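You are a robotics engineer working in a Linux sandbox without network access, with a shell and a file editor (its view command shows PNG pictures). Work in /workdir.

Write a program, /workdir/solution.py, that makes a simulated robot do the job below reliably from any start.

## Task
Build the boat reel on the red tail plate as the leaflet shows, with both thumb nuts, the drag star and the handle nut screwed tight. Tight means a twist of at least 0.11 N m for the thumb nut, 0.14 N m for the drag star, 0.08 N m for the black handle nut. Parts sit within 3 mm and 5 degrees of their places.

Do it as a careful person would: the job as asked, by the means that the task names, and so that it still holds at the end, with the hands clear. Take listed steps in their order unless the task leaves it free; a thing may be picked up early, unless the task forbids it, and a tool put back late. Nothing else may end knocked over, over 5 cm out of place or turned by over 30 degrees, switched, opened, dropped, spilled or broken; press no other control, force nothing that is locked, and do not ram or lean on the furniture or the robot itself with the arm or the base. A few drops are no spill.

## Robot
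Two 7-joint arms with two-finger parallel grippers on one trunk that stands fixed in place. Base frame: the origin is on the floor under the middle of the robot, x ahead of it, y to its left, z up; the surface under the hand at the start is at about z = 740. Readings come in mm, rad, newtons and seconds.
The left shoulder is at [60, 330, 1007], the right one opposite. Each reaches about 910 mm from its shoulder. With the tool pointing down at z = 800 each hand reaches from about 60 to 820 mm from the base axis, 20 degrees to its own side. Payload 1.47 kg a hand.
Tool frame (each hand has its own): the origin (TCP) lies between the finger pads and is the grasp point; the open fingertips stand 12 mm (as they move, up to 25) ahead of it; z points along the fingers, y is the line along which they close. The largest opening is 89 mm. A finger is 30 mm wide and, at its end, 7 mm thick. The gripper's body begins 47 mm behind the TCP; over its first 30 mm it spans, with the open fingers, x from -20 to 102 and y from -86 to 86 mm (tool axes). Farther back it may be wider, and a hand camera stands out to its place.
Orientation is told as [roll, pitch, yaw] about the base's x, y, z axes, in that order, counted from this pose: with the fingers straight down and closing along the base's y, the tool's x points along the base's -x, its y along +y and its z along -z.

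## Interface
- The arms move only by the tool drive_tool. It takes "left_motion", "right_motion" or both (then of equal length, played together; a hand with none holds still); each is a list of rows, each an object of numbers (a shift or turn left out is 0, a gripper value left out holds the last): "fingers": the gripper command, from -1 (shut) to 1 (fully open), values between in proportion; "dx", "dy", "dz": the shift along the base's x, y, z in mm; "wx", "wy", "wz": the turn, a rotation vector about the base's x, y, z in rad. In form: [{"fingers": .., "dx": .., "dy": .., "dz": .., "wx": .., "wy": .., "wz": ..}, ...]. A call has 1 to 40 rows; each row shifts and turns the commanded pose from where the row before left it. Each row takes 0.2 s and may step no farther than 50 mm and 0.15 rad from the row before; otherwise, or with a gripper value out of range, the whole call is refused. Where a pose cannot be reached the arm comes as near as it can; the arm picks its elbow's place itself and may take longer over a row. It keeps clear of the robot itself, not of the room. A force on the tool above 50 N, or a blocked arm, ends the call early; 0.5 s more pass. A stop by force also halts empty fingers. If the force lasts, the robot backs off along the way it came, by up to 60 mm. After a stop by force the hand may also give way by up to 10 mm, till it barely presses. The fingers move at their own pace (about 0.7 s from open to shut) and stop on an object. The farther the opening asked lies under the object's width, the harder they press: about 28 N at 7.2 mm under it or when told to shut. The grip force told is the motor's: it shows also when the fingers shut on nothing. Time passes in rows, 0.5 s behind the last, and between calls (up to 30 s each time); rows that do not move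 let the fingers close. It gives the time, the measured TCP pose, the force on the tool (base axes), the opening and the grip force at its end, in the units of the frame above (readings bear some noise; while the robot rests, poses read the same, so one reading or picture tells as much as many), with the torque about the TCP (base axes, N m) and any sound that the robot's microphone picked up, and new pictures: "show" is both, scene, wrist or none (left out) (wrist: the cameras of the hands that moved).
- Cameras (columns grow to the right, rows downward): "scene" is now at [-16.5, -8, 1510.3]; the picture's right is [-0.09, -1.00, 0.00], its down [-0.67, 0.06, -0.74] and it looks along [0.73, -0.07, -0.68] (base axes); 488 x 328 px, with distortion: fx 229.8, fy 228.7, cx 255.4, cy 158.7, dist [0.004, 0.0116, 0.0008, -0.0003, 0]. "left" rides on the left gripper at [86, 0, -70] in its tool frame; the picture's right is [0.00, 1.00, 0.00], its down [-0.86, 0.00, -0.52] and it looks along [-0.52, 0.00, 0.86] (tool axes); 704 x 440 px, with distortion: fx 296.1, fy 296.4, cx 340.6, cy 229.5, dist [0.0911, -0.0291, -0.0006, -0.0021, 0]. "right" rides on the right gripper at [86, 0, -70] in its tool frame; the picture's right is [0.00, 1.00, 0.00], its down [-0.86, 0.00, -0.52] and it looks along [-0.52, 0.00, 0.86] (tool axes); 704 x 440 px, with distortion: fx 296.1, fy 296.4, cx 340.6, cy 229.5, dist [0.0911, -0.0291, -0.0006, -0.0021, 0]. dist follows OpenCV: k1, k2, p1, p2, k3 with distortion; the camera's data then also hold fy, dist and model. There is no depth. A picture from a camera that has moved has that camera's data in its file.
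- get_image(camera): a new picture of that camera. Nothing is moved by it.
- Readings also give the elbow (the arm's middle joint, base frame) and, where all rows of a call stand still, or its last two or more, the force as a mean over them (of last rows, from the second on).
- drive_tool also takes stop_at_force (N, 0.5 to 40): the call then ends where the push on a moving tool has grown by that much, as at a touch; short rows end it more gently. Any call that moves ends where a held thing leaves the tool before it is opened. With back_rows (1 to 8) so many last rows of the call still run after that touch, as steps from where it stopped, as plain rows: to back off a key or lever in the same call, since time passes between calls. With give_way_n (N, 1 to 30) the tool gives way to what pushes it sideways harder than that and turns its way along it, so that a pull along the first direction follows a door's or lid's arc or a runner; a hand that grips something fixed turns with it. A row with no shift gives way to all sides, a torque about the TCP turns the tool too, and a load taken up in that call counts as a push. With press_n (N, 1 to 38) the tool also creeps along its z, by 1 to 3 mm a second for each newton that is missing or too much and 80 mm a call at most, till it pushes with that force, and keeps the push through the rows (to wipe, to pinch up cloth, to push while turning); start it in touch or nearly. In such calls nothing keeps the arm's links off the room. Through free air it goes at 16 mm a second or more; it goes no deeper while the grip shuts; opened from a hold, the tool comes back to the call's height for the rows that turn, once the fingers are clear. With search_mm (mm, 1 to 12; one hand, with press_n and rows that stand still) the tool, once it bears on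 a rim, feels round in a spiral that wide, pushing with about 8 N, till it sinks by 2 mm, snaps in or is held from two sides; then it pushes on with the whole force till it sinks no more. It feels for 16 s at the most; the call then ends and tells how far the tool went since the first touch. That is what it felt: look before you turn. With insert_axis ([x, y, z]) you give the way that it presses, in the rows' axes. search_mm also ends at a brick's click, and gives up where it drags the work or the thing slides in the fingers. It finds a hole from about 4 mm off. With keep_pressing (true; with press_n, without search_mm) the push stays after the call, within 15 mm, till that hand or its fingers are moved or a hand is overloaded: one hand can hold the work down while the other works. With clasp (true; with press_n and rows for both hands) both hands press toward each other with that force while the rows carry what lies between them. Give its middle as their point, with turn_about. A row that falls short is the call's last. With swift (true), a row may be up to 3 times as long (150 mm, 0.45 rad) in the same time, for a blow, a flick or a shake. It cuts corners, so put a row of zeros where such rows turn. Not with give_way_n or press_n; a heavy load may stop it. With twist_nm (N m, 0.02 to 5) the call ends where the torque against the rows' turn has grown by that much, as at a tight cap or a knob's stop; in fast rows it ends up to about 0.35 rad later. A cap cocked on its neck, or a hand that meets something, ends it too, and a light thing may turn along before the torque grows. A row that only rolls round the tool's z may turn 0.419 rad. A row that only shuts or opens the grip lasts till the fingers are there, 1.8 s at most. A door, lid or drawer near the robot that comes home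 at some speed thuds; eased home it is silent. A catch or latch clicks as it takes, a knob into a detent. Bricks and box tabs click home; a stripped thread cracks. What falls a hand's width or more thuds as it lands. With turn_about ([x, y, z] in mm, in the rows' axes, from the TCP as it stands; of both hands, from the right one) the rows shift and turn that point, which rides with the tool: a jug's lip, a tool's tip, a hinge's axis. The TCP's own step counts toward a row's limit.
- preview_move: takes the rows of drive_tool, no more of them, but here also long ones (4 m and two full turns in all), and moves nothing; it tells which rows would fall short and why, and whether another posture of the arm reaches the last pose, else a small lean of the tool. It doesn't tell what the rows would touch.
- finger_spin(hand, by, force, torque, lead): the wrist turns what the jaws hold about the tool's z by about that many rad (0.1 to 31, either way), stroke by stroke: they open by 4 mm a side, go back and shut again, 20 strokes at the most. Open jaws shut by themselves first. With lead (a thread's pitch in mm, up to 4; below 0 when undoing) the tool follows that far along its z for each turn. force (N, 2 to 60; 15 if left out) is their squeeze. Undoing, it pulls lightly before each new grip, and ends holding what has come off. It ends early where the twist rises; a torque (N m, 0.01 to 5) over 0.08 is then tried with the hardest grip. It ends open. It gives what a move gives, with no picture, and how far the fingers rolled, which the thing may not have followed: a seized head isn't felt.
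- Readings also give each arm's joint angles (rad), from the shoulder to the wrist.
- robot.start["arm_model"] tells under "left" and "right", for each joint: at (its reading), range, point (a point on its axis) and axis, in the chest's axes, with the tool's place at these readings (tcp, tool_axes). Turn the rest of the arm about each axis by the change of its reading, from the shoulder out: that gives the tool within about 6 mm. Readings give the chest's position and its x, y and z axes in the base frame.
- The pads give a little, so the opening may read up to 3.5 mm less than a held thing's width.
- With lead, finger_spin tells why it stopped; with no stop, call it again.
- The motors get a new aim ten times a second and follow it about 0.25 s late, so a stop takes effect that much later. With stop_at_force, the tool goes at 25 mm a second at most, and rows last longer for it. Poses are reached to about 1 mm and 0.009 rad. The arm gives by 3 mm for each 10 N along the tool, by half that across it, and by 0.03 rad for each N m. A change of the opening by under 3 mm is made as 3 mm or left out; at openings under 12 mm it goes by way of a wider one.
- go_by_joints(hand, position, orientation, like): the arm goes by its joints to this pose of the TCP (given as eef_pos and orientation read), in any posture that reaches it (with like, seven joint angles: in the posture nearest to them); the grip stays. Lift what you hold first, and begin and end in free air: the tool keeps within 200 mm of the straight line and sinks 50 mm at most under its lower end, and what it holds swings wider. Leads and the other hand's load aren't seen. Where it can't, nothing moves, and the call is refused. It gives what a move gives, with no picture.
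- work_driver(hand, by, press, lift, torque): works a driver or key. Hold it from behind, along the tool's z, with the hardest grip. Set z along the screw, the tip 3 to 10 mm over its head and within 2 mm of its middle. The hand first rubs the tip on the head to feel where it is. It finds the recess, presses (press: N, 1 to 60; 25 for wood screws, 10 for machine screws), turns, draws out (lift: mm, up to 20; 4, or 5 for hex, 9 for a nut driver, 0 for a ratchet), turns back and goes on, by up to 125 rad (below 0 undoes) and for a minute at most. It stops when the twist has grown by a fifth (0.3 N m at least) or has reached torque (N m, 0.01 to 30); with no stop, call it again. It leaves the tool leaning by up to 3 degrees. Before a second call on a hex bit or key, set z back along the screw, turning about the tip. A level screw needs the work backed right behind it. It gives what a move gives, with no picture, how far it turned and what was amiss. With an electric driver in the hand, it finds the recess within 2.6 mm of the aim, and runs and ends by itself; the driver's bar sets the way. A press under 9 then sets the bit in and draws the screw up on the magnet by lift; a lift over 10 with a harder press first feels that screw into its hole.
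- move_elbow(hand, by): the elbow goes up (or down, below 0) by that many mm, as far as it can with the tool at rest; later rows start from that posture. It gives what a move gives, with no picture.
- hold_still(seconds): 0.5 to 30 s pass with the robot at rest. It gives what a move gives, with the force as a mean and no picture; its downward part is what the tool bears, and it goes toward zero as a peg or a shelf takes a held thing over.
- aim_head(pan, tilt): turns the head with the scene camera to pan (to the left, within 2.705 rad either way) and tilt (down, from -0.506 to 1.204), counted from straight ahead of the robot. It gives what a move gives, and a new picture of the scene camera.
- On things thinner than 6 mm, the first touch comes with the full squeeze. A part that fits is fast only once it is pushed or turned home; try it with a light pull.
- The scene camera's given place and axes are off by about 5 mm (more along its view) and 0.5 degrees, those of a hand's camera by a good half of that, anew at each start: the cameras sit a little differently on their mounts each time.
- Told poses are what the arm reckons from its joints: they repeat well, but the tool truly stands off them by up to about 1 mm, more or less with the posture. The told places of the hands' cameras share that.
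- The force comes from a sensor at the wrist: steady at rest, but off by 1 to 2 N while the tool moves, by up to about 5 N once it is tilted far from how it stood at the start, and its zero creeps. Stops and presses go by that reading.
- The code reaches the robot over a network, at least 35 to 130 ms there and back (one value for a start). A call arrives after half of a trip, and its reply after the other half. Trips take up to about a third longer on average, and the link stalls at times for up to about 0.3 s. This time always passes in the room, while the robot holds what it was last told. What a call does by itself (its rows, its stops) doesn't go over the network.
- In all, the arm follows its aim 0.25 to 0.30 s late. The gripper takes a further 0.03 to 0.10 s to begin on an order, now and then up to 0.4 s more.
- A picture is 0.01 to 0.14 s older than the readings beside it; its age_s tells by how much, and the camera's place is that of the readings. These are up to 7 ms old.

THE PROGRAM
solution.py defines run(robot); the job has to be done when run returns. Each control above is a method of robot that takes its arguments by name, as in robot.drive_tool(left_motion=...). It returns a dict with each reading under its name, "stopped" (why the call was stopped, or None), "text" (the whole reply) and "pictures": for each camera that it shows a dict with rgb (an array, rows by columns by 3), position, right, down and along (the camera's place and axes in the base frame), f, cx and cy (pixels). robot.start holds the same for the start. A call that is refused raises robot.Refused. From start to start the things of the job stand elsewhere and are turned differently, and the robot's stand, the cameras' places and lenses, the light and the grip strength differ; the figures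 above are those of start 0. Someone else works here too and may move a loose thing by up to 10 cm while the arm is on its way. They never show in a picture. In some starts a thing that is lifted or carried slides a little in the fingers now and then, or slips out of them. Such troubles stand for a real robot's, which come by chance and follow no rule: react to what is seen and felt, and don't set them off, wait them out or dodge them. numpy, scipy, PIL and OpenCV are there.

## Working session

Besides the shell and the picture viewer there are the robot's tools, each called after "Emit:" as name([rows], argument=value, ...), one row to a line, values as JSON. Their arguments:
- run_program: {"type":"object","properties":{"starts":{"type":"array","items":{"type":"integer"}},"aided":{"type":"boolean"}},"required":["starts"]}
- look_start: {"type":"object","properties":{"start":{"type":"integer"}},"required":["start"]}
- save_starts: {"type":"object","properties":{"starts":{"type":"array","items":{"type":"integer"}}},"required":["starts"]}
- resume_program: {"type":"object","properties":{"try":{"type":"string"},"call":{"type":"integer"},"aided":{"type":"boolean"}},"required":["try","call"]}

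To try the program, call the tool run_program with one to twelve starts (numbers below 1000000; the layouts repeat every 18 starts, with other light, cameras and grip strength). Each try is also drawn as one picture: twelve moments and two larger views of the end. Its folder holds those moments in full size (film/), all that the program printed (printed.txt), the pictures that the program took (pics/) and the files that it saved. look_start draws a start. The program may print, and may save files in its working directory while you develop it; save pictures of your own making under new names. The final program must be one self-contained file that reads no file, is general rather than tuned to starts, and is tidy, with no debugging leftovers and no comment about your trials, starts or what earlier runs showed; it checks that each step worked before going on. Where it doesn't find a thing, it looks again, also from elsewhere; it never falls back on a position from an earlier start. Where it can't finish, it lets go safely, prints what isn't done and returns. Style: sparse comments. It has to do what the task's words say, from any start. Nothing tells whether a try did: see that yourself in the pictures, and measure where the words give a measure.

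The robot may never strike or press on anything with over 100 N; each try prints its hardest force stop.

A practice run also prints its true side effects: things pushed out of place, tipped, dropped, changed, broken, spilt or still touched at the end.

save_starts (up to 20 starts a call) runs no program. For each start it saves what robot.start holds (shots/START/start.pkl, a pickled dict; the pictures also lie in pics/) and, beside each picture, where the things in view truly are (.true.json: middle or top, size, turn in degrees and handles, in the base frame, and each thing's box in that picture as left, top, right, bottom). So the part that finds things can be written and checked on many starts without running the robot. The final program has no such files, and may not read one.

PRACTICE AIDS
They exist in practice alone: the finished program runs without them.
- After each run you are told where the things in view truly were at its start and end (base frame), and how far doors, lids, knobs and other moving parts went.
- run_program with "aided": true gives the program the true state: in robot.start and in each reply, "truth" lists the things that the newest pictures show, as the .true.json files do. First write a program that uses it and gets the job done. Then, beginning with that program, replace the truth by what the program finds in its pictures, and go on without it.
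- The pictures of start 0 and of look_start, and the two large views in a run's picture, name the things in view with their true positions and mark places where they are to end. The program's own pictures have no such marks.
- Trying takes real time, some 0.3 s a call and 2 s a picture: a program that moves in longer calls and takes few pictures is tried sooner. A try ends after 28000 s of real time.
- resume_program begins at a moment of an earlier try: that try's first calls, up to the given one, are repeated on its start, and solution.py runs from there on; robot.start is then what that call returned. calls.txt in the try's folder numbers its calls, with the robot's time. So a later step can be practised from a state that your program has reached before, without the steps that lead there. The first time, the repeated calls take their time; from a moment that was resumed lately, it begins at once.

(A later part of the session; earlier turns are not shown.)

View /workdir/v/a.png

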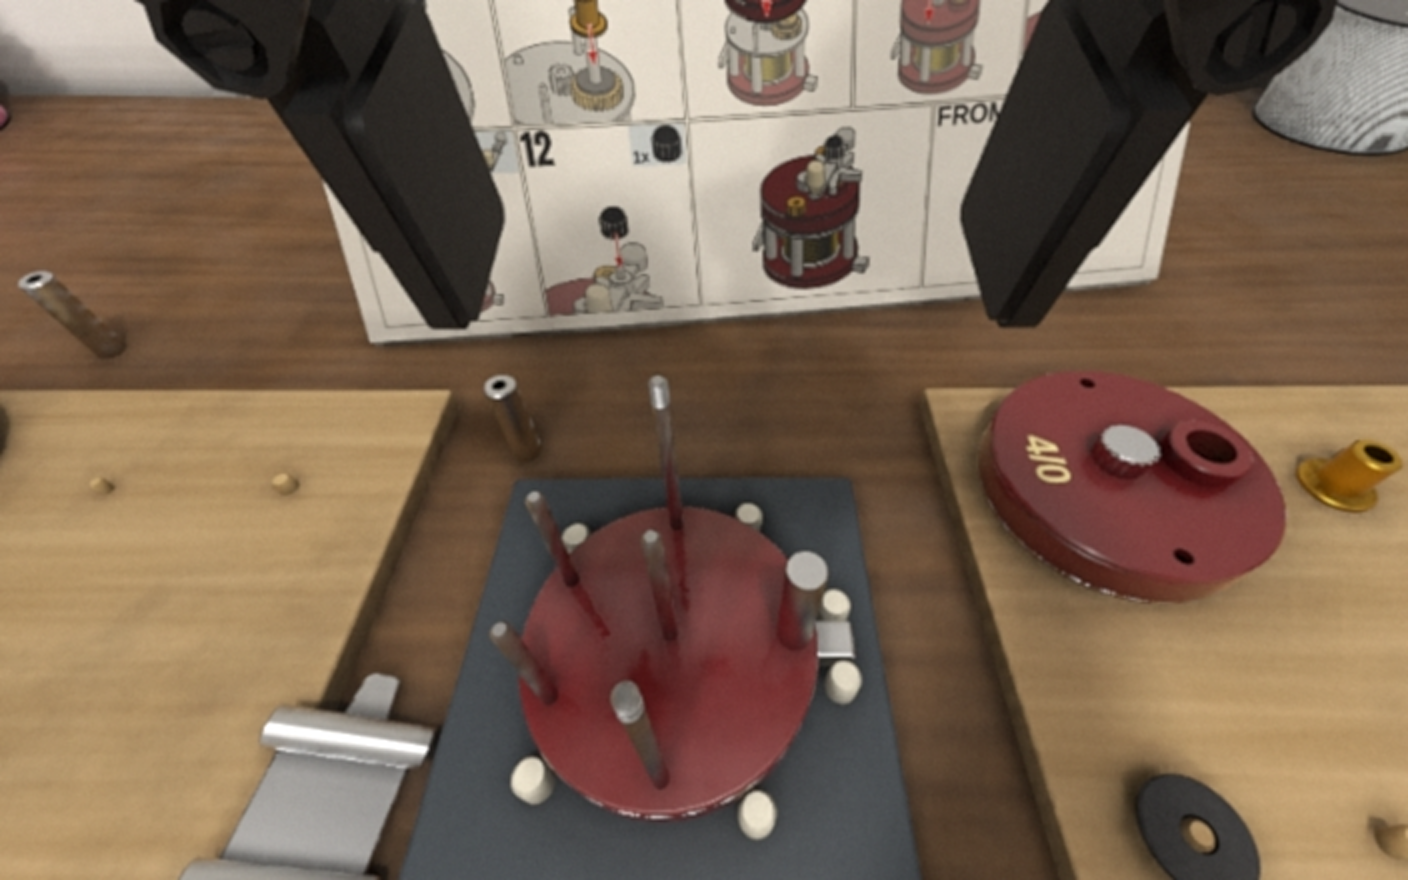

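View /workdir/v/c.png

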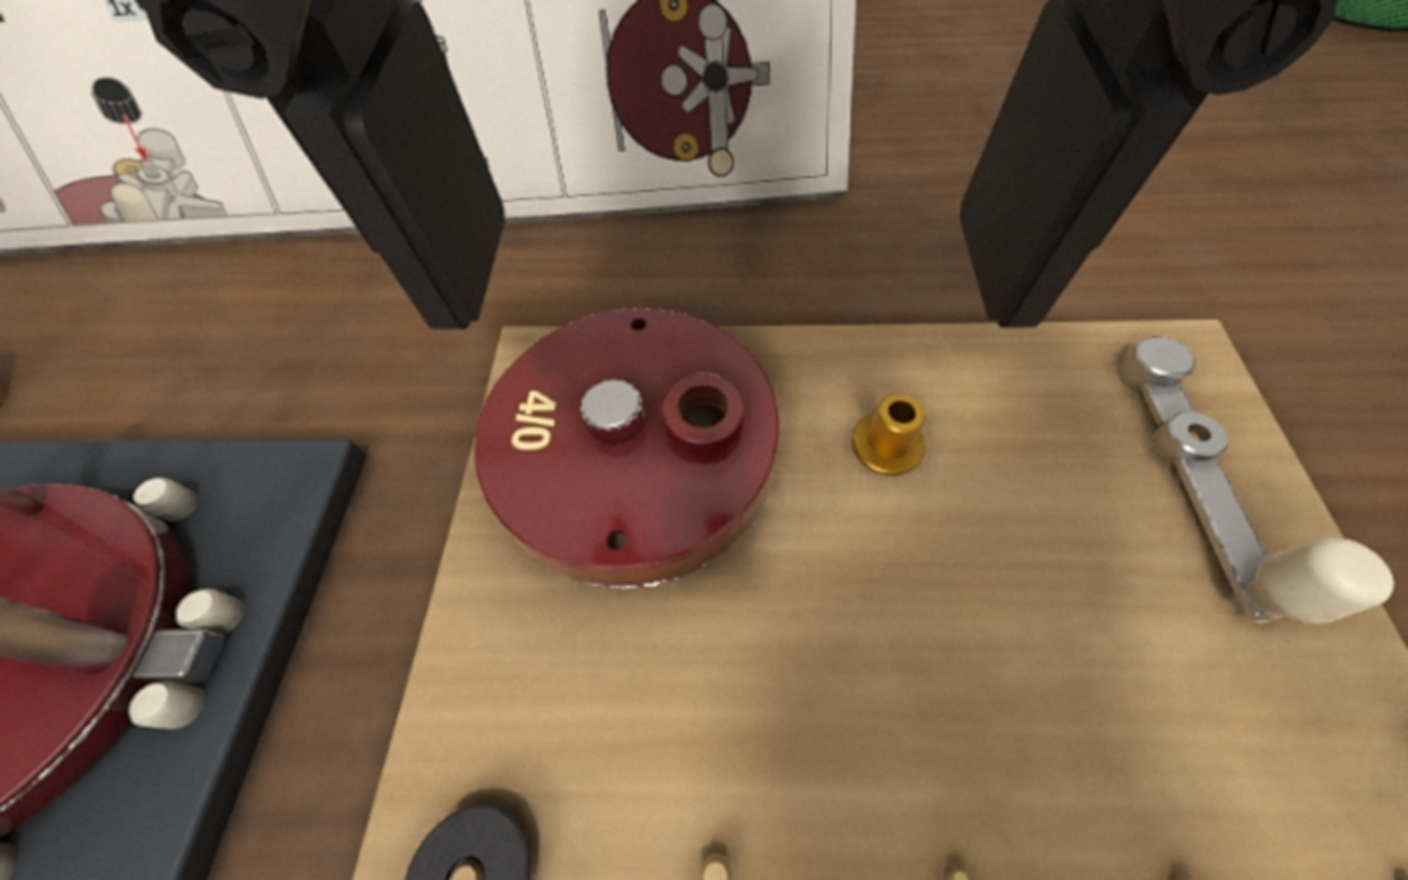

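View /workdir/v/d.png

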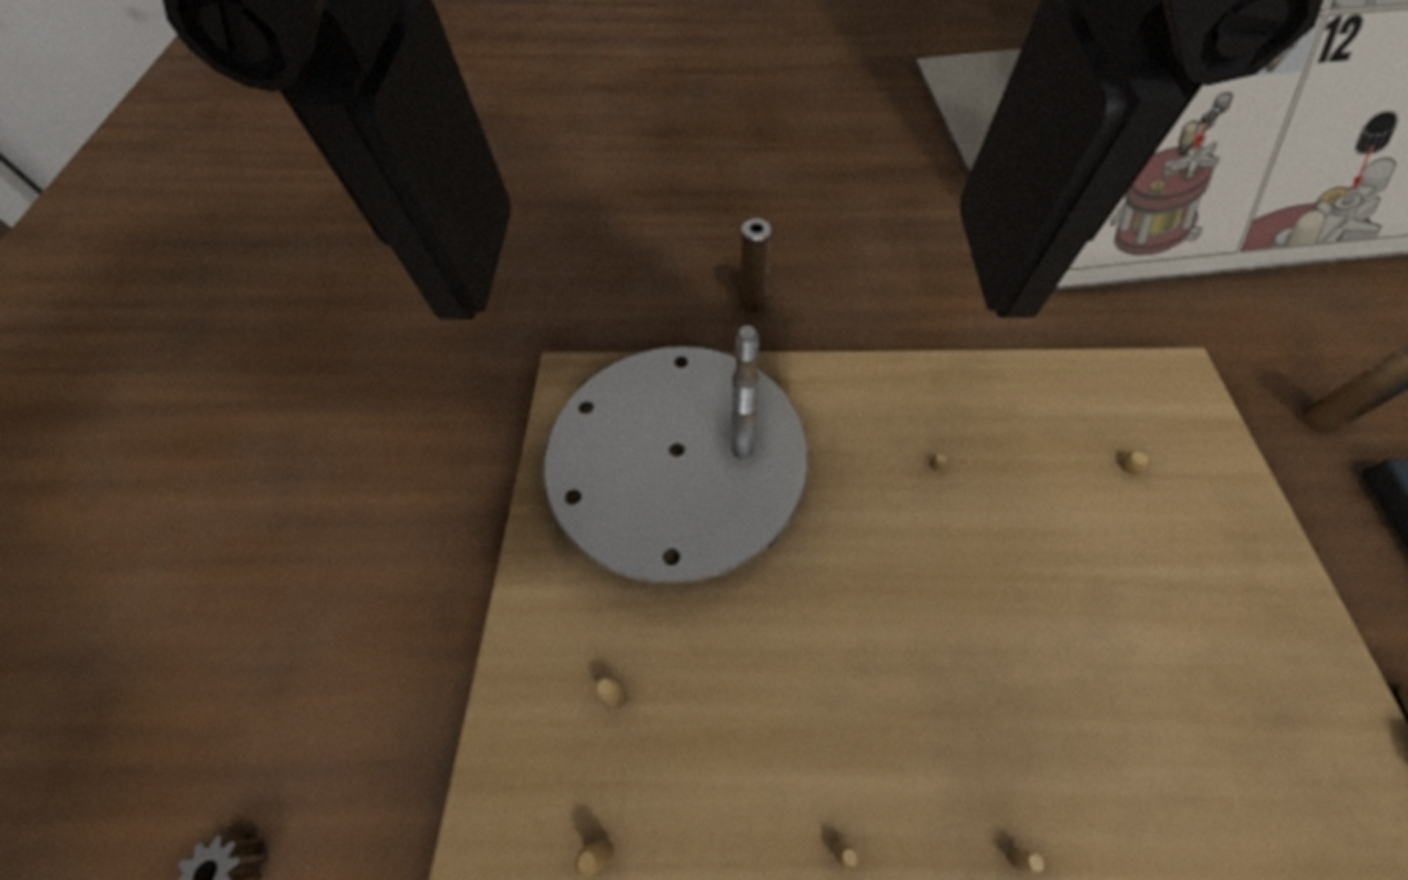

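View /workdir/v/e.png

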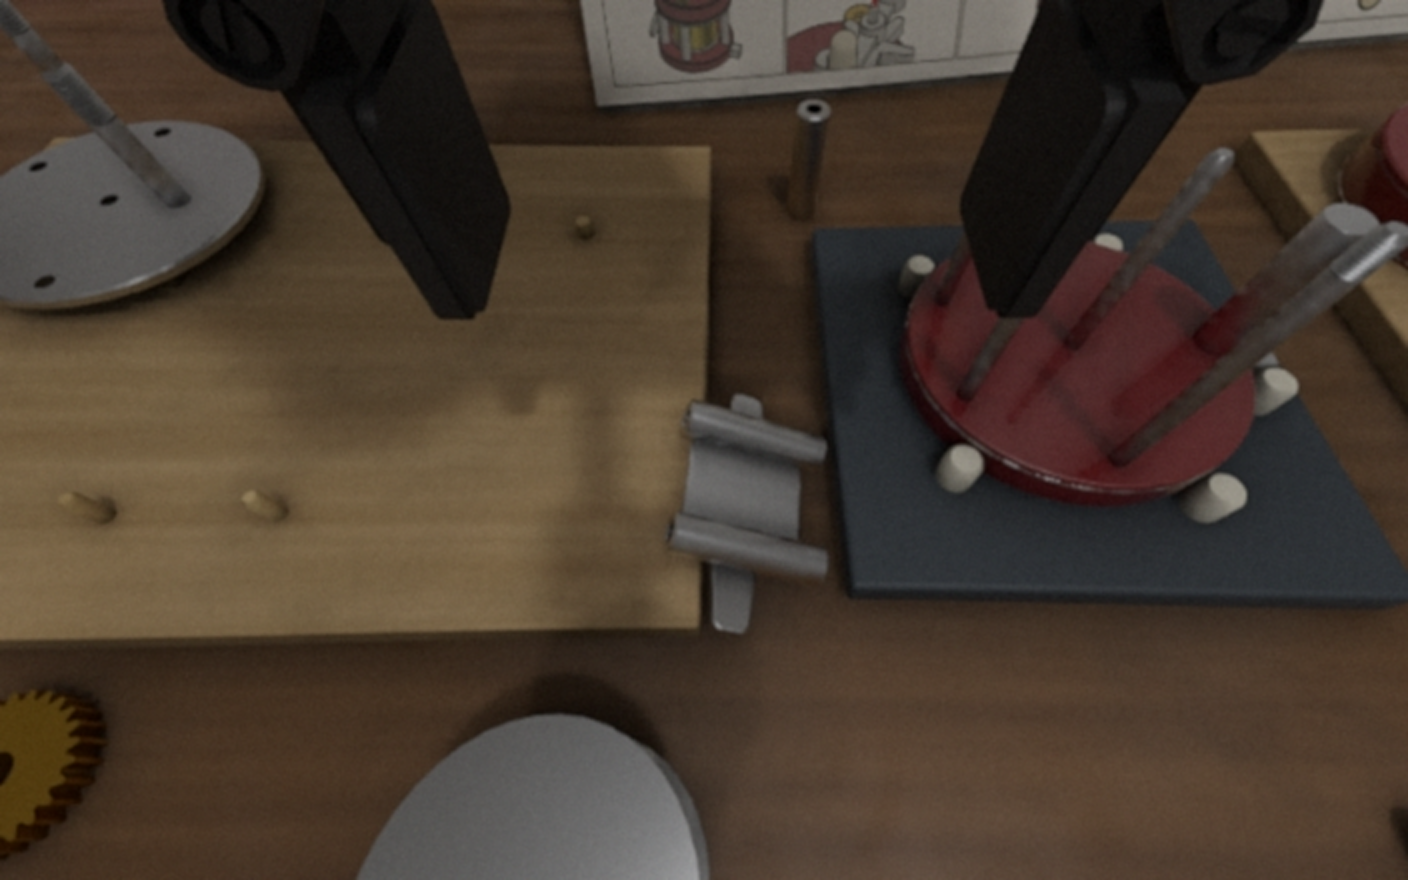

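```bash
cd /workdir; python3 -c "
import pickle
L=pickle.load(open('runs/003_start0/log.pkl','rb'))
print(type(L[6]['truth']))
print(L[6]['truth'])
for r in L:
    print(r['t'],r['left_eef_pos'],r['left_orientation'],r['right_eef_pos'],r['right_orientation'],r['stopped'], [l for l in r['text'].split('\n') if 'allow' in l or 'short' in l or 'reach' in l])
print(L[6]['pictures']['right'].keys())
"; cat runs/003_start0/pics/008_right.json
```

```text
<class 'list'>
[{'name': 'yellow spool', 'centre': [559.0, 186.0, 761.0], 'size': [58.0, 58.0, 42.0], 'yaw': 78.0, 'tilt': 0, 'foot_top_z': [740.0, 782.0]}, {'name': 'frame pillar', 'centre': [847.0, 340.0, 762.0], 'size': [12.0, 12.0, 44.0], 'yaw': -47.0, 'tilt': 0, 'foot_top_z': [740.0, 784.0]}, {'name': 'frame pillar', 'centre': [782.0, 122.0, 762.0], 'size': [12.0, 12.0, 44.0], 'yaw': -158.0, 'tilt': 0, 'foot_top_z': [740.0, 784.0]}, {'name': 'reel foot', 'centre': [648.0, 147.0, 752.0], 'size': [17.0, 76.0, 44.0], 'yaw': -90.0, 'tilt': 112, 'foot_top_z': [734.0, 769.0]}, {'name': 'bridge plate', 'centre': [756.0, 370.0, 794.0], 'size': [94.0, 94.0, 69.0], 'yaw': -90.0, 'tilt': 0, 'foot_top_z': [760.0, 829.0]}, {'name': 'steel pinion', 'centre': [640.0, 487.0, 746.0], 'size': [13.0, 13.0, 12.0], 'yaw': -13.0, 'tilt': 0, 'foot_top_z': [740.0, 752.0]}, {'name': 'brass main gear', 'centre': [582.0, 319.0, 744.0], 'size': [32.0, 32.0, 8.0], 'yaw': 66.0, 'tilt': 0, 'foot_top_z': [740.0, 748.0]}, {'name': 'black drag washer', 'centre': [642.0, -90.0, 760.0], 'size': [27.0, 27.0, 3.0], 'yaw': -90.0, 'tilt': 0, 'foot_top_z': [759.0, 762.0]}, {'name': 'brass spacer', 'centre': [756.0, -202.0, 762.0], 'size': [24.0, 24.0, 21.0], 'yaw': 32.0, 'tilt': 0, 'foot_top_z': [752.0, 773.0]}, {'name': 'red side cover', 'centre': [754.0, -117.0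, 767.0], 'size': [94.0, 94.0, 30.0], 'yaw': -90.0, 'tilt': 0, 'foot_top_z': [752.0, 782.0]}, {'name': 'crank handle', 'centre': [745.0, -295.0, 769.0], 'size': [18.0, 97.0, 34.0], 'yaw': -90.0, 'tilt': 0, 'foot_top_z': [752.0, 786.0]}, {'name': 'thumb nut', 'centre': [721.0, -374.0, 745.0], 'size': [18.0, 18.0, 10.0], 'yaw': -134.0, 'tilt': 0, 'foot_top_z': [740.0, 750.0]}, {'name': 'thumb nut', 'centre': [576.0, -126.0, 745.0], 'size': [18.0, 18.0, 10.0], 'yaw': 38.0, 'tilt': 0, 'foot_top_z': [740.0, 750.0]}, {'name': 'drag star', 'centre': [546.0, -1.0, 744.0], 'size': [52.0, 54.0, 9.0], 'yaw': 81.0, 'tilt': 0, 'foot_top_z': [740.0, 749.0]}, {'name': 'black handle nut', 'centre': [668.0, -327.0, 760.0], 'size': [18.0, 18.0, 16.0], 'yaw': 148.0, 'tilt': 0, 'foot_top_z': [752.0, 767.0]}, {'name': 'tail plate', 'centre': [690.0, 44.0, 797.0], 'size': [106.0, 94.0, 90.0], 'yaw': -90.0, 'tilt': 0, 'foot_top_z': [752.0, 842.0]}]
2.0 [450.0, 329.0, 1050.2] [0.0, 0.002, 0.002] [444.2, -129.0, 999.2] [0.0, 0.0, 0.002] None ["left joints allow a turn about the tool's z of: [1.047, -6.283]"]
4.8 [450.0, 329.0, 1050.2] [0.0, 0.002, 0.002] [699.7, -20.1, 1000.1] [0.0, -0.7, 0.0] None ["right joints allow a turn about the tool's z of: [6.283, -0.873]"]
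6.2 [450.0, 329.0, 1050.1] [0.0, 0.002, 0.002] [789.9, -20.8, 949.2] [0.0, -0.698, 0.0] None ["right joints allow a turn about the tool's z of: [6.109, -0.873]"]
7.6 [449.8, 329.2, 1050.1] [0.0, 0.002, 0.002] [788.2, 86.9, 948.9] [-0.002, -0.702, -0.007] None ['right hand out of reach, approached as far as the arm can: row 3 (row 3: the arm is stretched; short by 23.0 mm and 0.0 rad)', "right joints allow a turn about the tool's z of: [5.585, -0.698]"]
8.6 [450.0, 329.0, 1050.1] [0.0, 0.002, 0.002] [788.3, 93.6, 933.8] [0.003, -0.703, -0.004] None ['right hand out of reach, approached as far as the arm can: row 1 (row 1: the arm is stretched; short by 9.0 mm and 0.0 rad)', "right joints allow a turn about the tool's z of: [5.585, -0.698]"]
10.1 [450.0, 328.9, 1050.2] [0.0, 0.002, 0.002] [790.1, -20.0, 900.7] [0.007, -0.7, -0.003] None ["right joints allow a turn about the tool's z of: [6.109, -0.873]"]
11.9 [450.0, 328.9, 1050.1] [0.0, 0.002, 0.002] [711.2, 30.2, 899.5] [0.003, -0.15, 0.0] None ['right hand out of reach, approached as far as the arm can: row 5 (row 5: the arm is stretched; short by 6.0 mm and 0.035 rad)', "right joints allow a turn about the tool's z of: [5.76, -0.349]"]
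13.6 [449.9, 328.8, 1050.1] [0.0, 0.002, 0.002] [710.9, 30.2, 898.4] [0.0, -0.148, 0.0] None ['right hand out of reach, approached as far as the arm can: row 1 (row 1: the arm is stretched; short by 13.0 mm and 0.07 rad)', "right joints allow a turn about the tool's z of: [5.76, -0.349]"]
15.4 [450.0, 328.4, 1050.1] [0.0, 0.002, 0.002] [739.5, -149.5, 860.1] [0.005, -0.002, 0.002] None ["right joints allow a turn about the tool's z of: [6.109, -0.175]"]
17.6 [449.9, 328.8, 1050.0] [0.0, 0.002, 0.002] [740.4, -298.6, 858.9] [-0.005, 0.002, 0.004] None ["right joints allow a turn about the tool's z of: [6.283, 0.0]"]
20.8 [450.0, 328.7, 1049.9] [0.0, 0.003, 0.002] [499.7, -301.2, 1001.7] [0.0, -0.005, 0.002] None ["right joints allow a turn about the tool's z of: [5.934, -0.873]"]
23.4 [740.0, 350.4, 880.6] [0.002, -0.002, 0.0] [500.0, -300.7, 1001.1] [0.002, 0.002, 0.002] None ["left joints allow a turn about the tool's z of: [0.175, -4.712]"]
25.0 [660.4, 151.4, 840.4] [0.004, -0.005, 0.002] [500.0, -300.6, 1001.2] [0.002, 0.002, 0.002] None ["left joints allow a turn about the tool's z of: [0.698, -5.585]"]
27.4 [449.4, 328.7, 1049.5] [-0.007, 0.004, -0.007] [500.2, -300.3, 1001.1] [0.004, 0.002, 0.002] None ["left joints allow a turn about the tool's z of: [1.047, -6.109]"]
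dict_keys(['position', 'right', 'down', 'along', 'f', 'cx', 'cy', 'fy', 'dist', 'model', 'age_s', 'rgb'])
{"position": [614.8, 29.5, 956.4], "right": [-0.0025, 1.0, 0.0038], "down": [0.7686, -0.0005, 0.6397], "along": [0.6397, 0.0045, -0.7686], "f": 296.1, "cx": 340.6, "cy": 229.5, "fy": 296.4, "dist": [0.0911, -0.0291, -0.0006, -0.0021, 0], "model": "radial", "age_s": 0.022}
```

```bash
cd /workdir; python3 -c "
import pickle,cv2,numpy as np
ims=[]
for s in range(18):
    d=pickle.load(open(f'shots/{s}/start.pkl','rb'))
    im=d['pictures']['right']['rgb'][::-1,::-1,::-1]
    im=cv2.resize(im,None,fx=0.6,fy=0.6,interpolation=cv2.INTER_AREA).copy()
    cv2.putText(im,str(s),(5,255),0,0.7,(0,255,255),2)
    ims.append(im)
    for c in ['left','right']:
        p=d['pictures'][c]; 
        print(s,c,p['f'],p['fy'],p['cx'],p['cy'],p['dist'],np.round(p['position']-d[c+'_eef_pos'],1),p['rgb'].shape) if s<6 else 0
ims+= [ims[0]*0]*2
cv2.imwrite('v/m.png',np.vstack([np.hstack(ims[i:i+4]) for i in range(0,20,4)]))
"
```

```text
0 left 296.1 296.4 340.6 229.5 [ 0.0911 -0.0291 -0.0006 -0.0021  0.    ] [-86.2  -0.8  69.6] (440, 704, 3)
0 right 296.1 296.4 340.6 229.5 [ 0.0911 -0.0291 -0.0006 -0.0021  0.    ] [-86.6  -0.9  70.6] (440, 704, 3)
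1 left 296.1 296.4 340.6 229.5 [ 0.0911 -0.0291 -0.0006 -0.0021  0.    ] [-86.1  -0.5  69.8] (440, 704, 3)
1 right 296.1 296.4 340.6 229.5 [ 0.0911 -0.0291 -0.0006 -0.0021  0.    ] [-86.5  -0.6  70.6] (440, 704, 3)
2 left 296.1 296.4 340.6 229.5 [ 0.0911 -0.0291 -0.0006 -0.0021  0.    ] [-86.3   0.   69.3] (440, 704, 3)
2 right 296.1 296.4 340.6 229.5 [ 0.0911 -0.0291 -0.0006 -0.0021  0.    ] [-86.9  -0.1  70.4] (440, 704, 3)
3 left 296.1 296.4 340.6 229.5 [ 0.0911 -0.0291 -0.0006 -0.0021  0.    ] [-86.7   0.   69.2] (440, 704, 3)
3 right 296.1 296.4 340.6 229.5 [ 0.0911 -0.0291 -0.0006 -0.0021  0.    ] [-87.   -0.2  70.5] (440, 704, 3)
4 left 296.1 296.4 340.6 229.5 [ 0.0911 -0.0291 -0.0006 -0.0021  0.    ] [-85.8   0.   69.5] (440, 704, 3)
4 right 296.1 296.4 340.6 229.5 [ 0.0911 -0.0291 -0.0006 -0.0021  0.    ] [-85.6   0.1  70.5] (440, 704, 3)
5 left 296.1 296.4 340.6 229.5 [ 0.0911 -0.0291 -0.0006 -0.0021  0.    ] [-85.9  -0.3  69.4] (440, 704, 3)
5 right 296.1 296.4 340.6 229.5 [ 0.0911 -0.0291 -0.0006 -0.0021  0.    ] [-86.4  -1.   70.6] (440, 704, 3)
```

View /workdir/v/m.png

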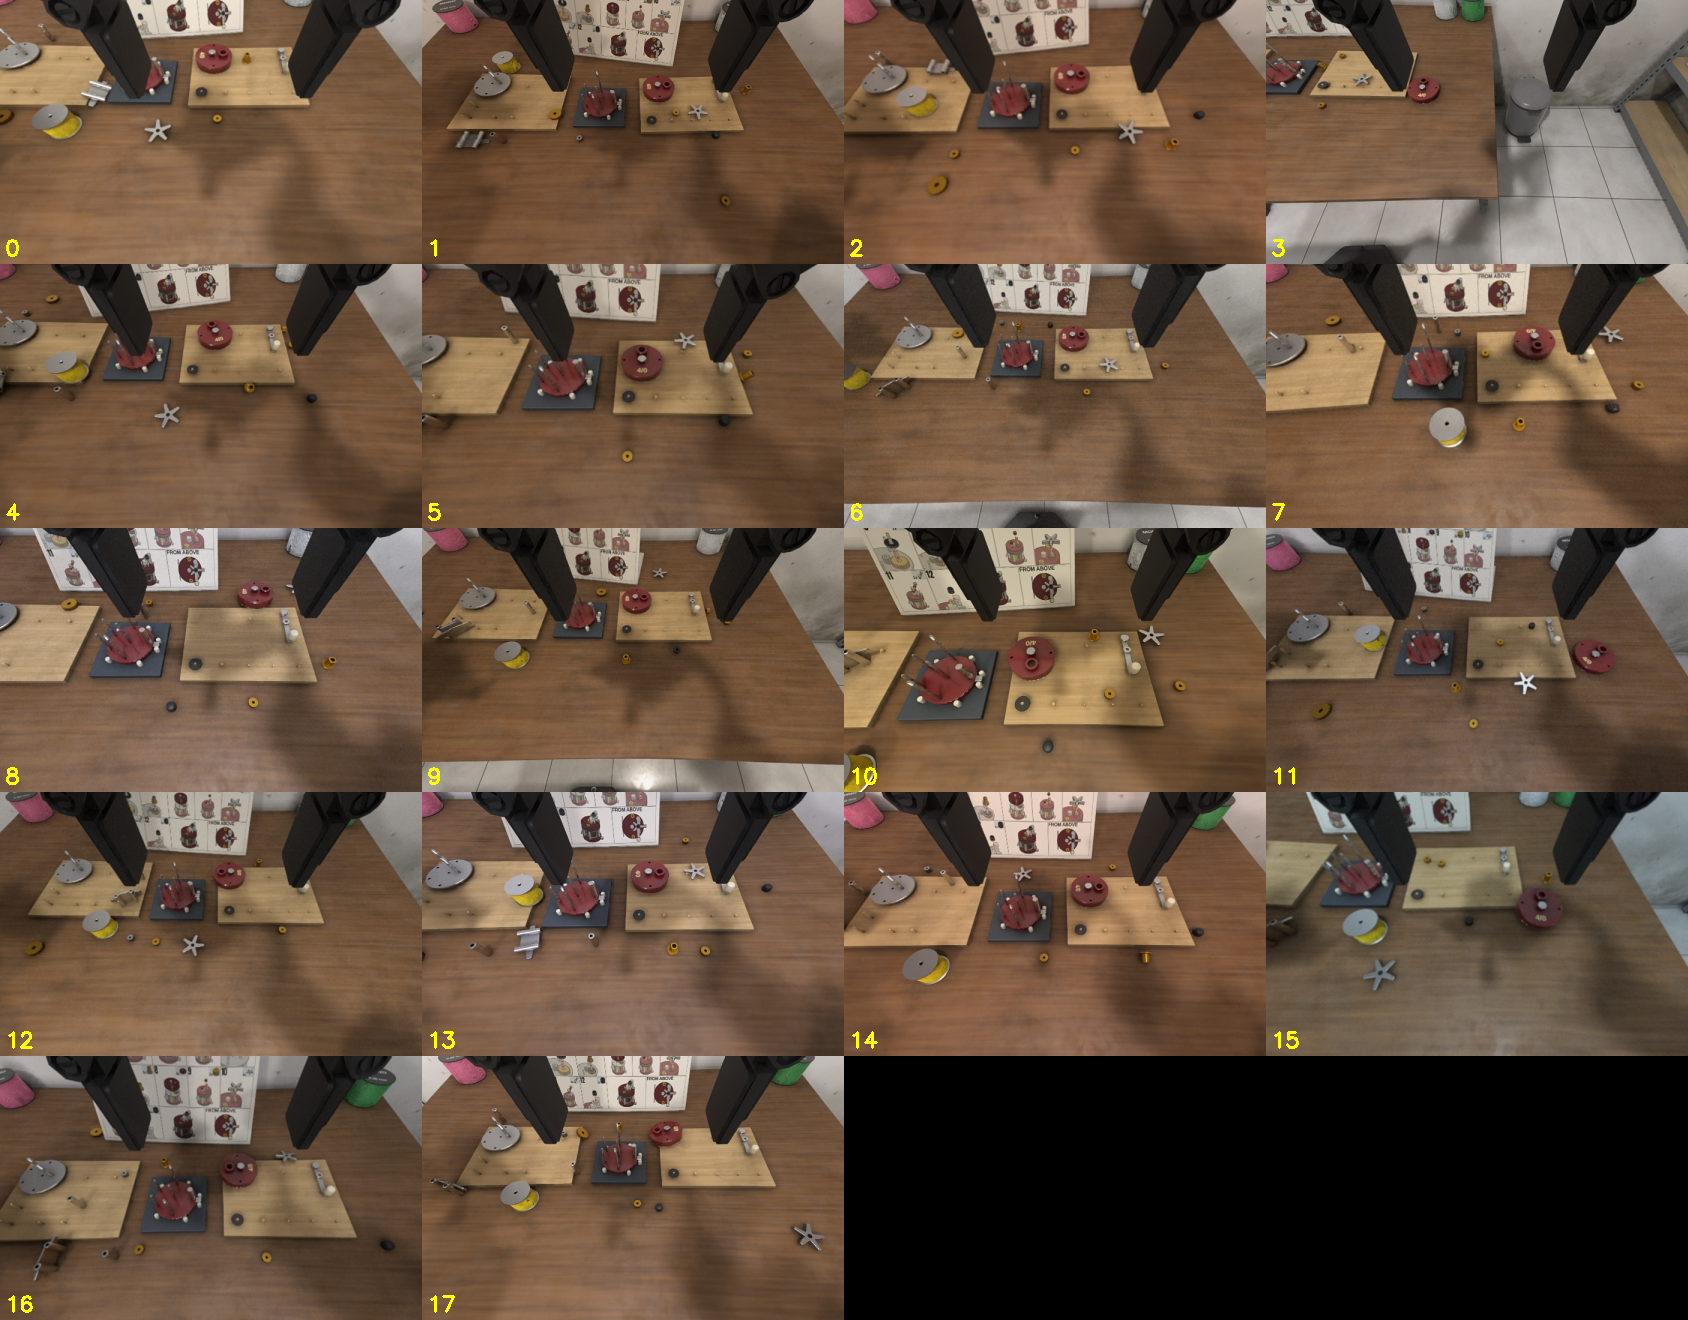

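```bash
cd /workdir
cat > dev/xp.py <<'EOF'
import numpy as np, pickle, os, time
from scipy.spatial.transform import Rotation as Rot
R0=np.diag([-1.,1,-1])
def ori(pitch=0,yaw=0,roll=0):
    return Rot.from_euler('xyz',[roll,pitch,yaw]).as_matrix()@R0
class X:
    def __init__(s,robot):
        s.robot=robot; s.r=robot.start; s.log=[('start',robot.start)]
    def pose(s,h):
        return np.array(s.r[h+'_eef_pos']), Rot.from_euler('xyz',s.r[h+'_orientation']).as_matrix()@R0
    def call(s,name,tag='',**k):
        t=time.time()
        r=getattr(s.robot,name)(**k)
        if 'left_eef_pos' in r: s.r=r
        s.log.append((tag,r))
        h=k.get('hand') or ('left' if 'left_motion' in k else 'right')
        extra=[l for l in r['text'].split('\n') if not l.startswith(('t:','left_','right_','chest','head','left joints','right joints'))]
        if 'left_eef_pos' in r:
            print(len(s.log)-1,tag,name,'t',r['t'],'rt %.1f'%(time.time()-t),h,r[h+'_eef_pos'],r[h+'_orientation'],'F',r[h+'_wrist_force'],r[h+'_wrist_torque'],'w',r[h+'_gripper_width'],r[h+'_gripper_force'],extra)
        else: print(name,r['text'])
        return r
    def move(s,h,p,R=None,f=None,tag='',step=45,wait=0,**k):
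        p0,Ra=s.pose(h)
        if R is None: R=Ra
        d=np.array(p)-p0; w=Rot.from_matrix(R@Ra.T).as_rotvec()
        n=int(max(1,np.ceil(np.linalg.norm(d)/step),np.ceil(np.linalg.norm(w)/0.14)))
        rows=[dict(dx=d[0]/n,dy=d[1]/n,dz=d[2]/n,wx=w[0]/n,wy=w[1]/n,wz=w[2]/n) for i in range(n)]+[{} for i in range(wait)]
        if f is not None: rows[0]['fingers']=f
        return s.call('drive_tool',tag,**{h+'_motion':rows},**k)
    def rows(s,h,rows,tag='',**k):
        return s.call('drive_tool',tag,**{h+'_motion':rows},**k)
    def pic(s,c,tag=''):
        return s.call('get_image',tag,camera=c)
    def save(s): pickle.dump(s.log,open('log.pkl','wb'))
EOF
cat > solution.py <<'EOF'
import sys; sys.path.insert(0,'/workdir/dev')
from xp import *
def run(robot):
    x=X(robot)
    try:
        x.move('left',[450,330,1000],ori())
        x.move('right',[450,-150,800],ori(0,-0.5))
        for i in range(4): x.move('right',[450,-150,800],ori(0,-0.5),tag='fix')
        for i in range(3): x.rows('right',[{}],tag='zero')
        for i in range(4): x.rows('right',[dict(dx=0.3)],tag='dx.3')
        for f in [1,0.75,0.5,0.25,0,-0.25,-0.5,-0.7,-0.9,-1]:
            x.move('right',[450,-150,775],ori(0,-0.5),f=f,wait=3)
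            x.rows('right',[dict(dz=-1.5)]*20,stop_at_force=3,tag='touch%.2f'%f)
            x.rows('right',[{}]*3)
            x.rows('right',[dict(dz=-1)]+[{}]*3)
        x.move('right',[480,-100,900],ori(0,0),f=1)
        # left camera looks at the right gripper
        def look(h,cam,target,up):
            a=np.array(target,float)-cam; a/=np.linalg.norm(a)
            d=np.array(up,float); d-=a*(d@a); d/=np.linalg.norm(d)
            r=np.cross(d,a)
            C=np.array([[0,1,0],[-.857,0,-.515],[-.515,0,.857]]).T
            R=np.array([r,d,a]).T@C.T
            return np.array(cam)-R@[86,0,-70],R
        p,R=look('left',np.array([480,190,900.]),[480,-100,930],[0,0,1])
        print(p,R)
        r=x.call('go_by_joints',hand='left',position=p.tolist(),orientation=Rot.from_matrix(R@R0.T).as_euler('xyz').tolist())
        x.pic('left')
        x.rows('right',[dict(fingers=-1)]); x.pic('left')
        x.move('right',[480,-100,900],ori(0,-np.pi/2)); x.pic('left')
        x.rows('right',[dict(fingers=-0.5)]); x.pic('left')
        x.rows('right',[dict(fingers=0.25)]); x.pic('left')
        x.rows('right',[dict(fingers=1)]); x.pic('left')
    finally:
        x.save()
EOF
```

```text
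(no output)
```

Emit:
run_program(starts=[0])

```text
start 0: the program ran to its end; ended at 95 s after 66 calls; force stops 0; side effects: none; picture: runs/004_start0/film.png
truly, at the start (base frame, mm): yellow spool middle [559.0, 186.0, 761.0], turned 78.0 degrees; frame pillar middle [847.0, 340.0, 762.0], turned -47.0 degrees; frame pillar middle [782.0, 122.0, 762.0], turned -158.0 degrees; reel foot middle [648.0, 147.0, 752.0], turned -90.0 degrees; bridge plate middle [756.0, 370.0, 794.0], turned -90.0 degrees; steel pinion middle [640.0, 487.0, 746.0], turned -13.0 degrees; brass main gear middle [582.0, 319.0, 744.0], turned 66.0 degrees; black drag washer middle [642.0, -90.0, 760.0], turned -90.0 degrees; brass spacer middle [756.0, -202.0, 762.0], turned 32.0 degrees; red side cover middle [754.0, -117.0, 767.0], turned -90.0 degrees; crank handle middle [745.0, -295.0, 769.0], turned -90.0 degrees; thumb nut middle [721.0, -374.0, 745.0], turned -134.0 degrees; thumb nut middle [576.0, -126.0, 745.0], turned 38.0 degrees; drag star middle [546.0, -1.0, 744.0], turned 81.0 degrees; black handle nut middle [668.0, -327.0, 760.0], turned 148.0 degrees; drive board middle [710.0, -195.0, 751.0], turned -90.0 degrees
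truly, at the end (base frame, mm): yellow spool middle [559.0, 186.0, 761.0], turned 78.0 degrees; frame pillar middle [847.0, 340.0, 762.0], turned -47.0 degrees; frame pillar middle [782.0, 122.0, 762.0], turned -158.0 degrees; reel foot middle [648.0, 147.0, 752.0], turned -90.0 degrees; brass main gear middle [582.0, 319.0, 744.0], turned 66.0 degrees; black drag washer middle [642.0, -90.0, 760.0], turned -90.0 degrees; brass spacer middle [756.0, -202.0, 762.0], turned 32.0 degrees; red side cover middle [754.0, -117.0, 767.0], turned -90.0 degrees; crank handle middle [745.0, -295.0, 769.0], turned -90.0 degrees; thumb nut middle [721.0, -374.0, 745.0], turned -134.0 degrees; thumb nut middle [576.0, -126.0, 745.0], turned 38.0 degrees; drag star middle [546.0, -1.0, 744.0], turned 81.0 degrees; black handle nut middle [668.0, -327.0, 760.0], turned 148.0 degrees; tail plate middle [690.0, 44.0, 797.0], turned -90.0 degrees; drive board middle [710.0, -195.0, 751.0], turned -90.0 degrees; reel jig middle [690.0, 50.0, 751.0], turned -90.0 degrees
2, 0.0, -0.1] [0.0, -0.05, 0.0] w 4.3 0.1 []
47 touch-0.90 drive_tool t 71.1 rt 4.8 right [449.9, -150.3, 764.8] [-0.002, 0.0, -0.503] F [-0.3, 0.3, 0.0] [-0.04, -0.05, 0.01] w 4.3 0.0 ["stopped in row 8 (right hand): the force on the tool changed by as much as was asked; the commanded pose now lies on the row's line, as far along as the tool got"]
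48  drive_tool t 72.3 rt 3.8 right [449.9, -150.3, 764.8] [-0.002, 0.0, -0.503] F [-0.2, 0.3, 0.4] [-0.05, -0.04, 0.01] w 4.3 0.1 []
49  drive_tool t 73.8 rt 4.0 right [450.0, -150.2, 764.7] [-0.002, 0.0, -0.503] F [-1.0, -0.1, 2.5] [-0.06, -0.04, 0.01] w 4.3 0.0 []
50  drive_tool t 75.2 rt 3.2 right [449.8, -150.3, 773.9] [-0.002, 0.0, -0.503] F [-0.2, 0.0, 0.1] [0.01, -0.04, 0.01] w 0.0 22.4 []
51 touch-1.00 drive_tool t 77.6 rt 5.3 right [450.4, -150.2, 764.3] [-0.002, 0.0, -0.503] F [-0.2, 0.0, 0.3] [-0.02, -0.02, 0.01] w 0.0 22.9 ["stopped in row 9 (right hand): the force on the tool changed by as much as was asked; the commanded pose now lies on the row's line, as far along as the tool got"]
52  drive_tool t 78.8 rt 3.7 right [450.3, -150.2, 764.3] [-0.002, 0.0, -0.503] F [-0.2, 0.3, 0.0] [-0.04, -0.04, 0.01] w 0.0 23.0 []
53  drive_tool t 80.2 rt 3.6 right [450.3, -150.2, 764.3] [-0.002, 0.0, -0.503] F [-0.9, -0.3, 2.6] [-0.03, -0.01, 0.0] w 0.0 22.9 []
54  drive_tool t 81.7 rt 3.3 right [479.0, -99.7, 898.9] [0.003, 0.001, 0.005] F [-0.1, 0.5, 0.0] [-0.08, -0.04, 0.0] w 88.8 0.0 []
[480.          90.14789858 948.1824589 ] [[ 0.          1.          0.        ]
 [ 0.4240817   0.         -0.90544393]
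 [-0.90544393  0.         -0.4240817 ]]
55  go_by_joints t 86.7 rt 11.2 left [479.7, 90.5, 948.4] [-0.006, -1.136, -1.562] F [0.5, 1.1, 1.6] [0.15, 0.03, -0.07] w 88.8 0.1 []
get_image taken
57  drive_tool t 88.5 rt 3.9 right [479.3, -99.7, 898.7] [0.003, 0.001, 0.004] F [-0.1, 0.3, 0.0] [-0.05, -0.02, 0.0] w 0.0 23.2 []
get_image taken
59  drive_tool t 91.6 rt 6.4 right [480.5, -100.0, 900.1] [0.0, 0.002, -1.571] F [0.0, 0.0, 0.1] [0.0, -0.01, 0.0] w 0.0 22.6 []
get_image taken
61  drive_tool t 92.7 rt 2.2 right [481.3, -100.2, 899.6] [0.0, 0.0, -1.571] F [0.0, 0.0, -0.1] [-0.01, -0.01, 0.0] w 22.1 0.0 []
get_image taken
63  drive_tool t 94.0 rt 2.6 right [481.3, -100.2, 899.6] [0.0, 0.0, -1.571] F [-0.1, 0.4, 0.0] [-0.06, -0.03, 0.0] w 56.1 0.0 []
get_image taken
65  drive_tool t 95.4 rt 2.3 right [481.3, -100.2, 899.6] [0.0, 0.0, -1.571] F [-0.2, 0.2, -0.1] [-0.05, -0.03, 0.0] w 88.8 0.1 []
get_image taken
```

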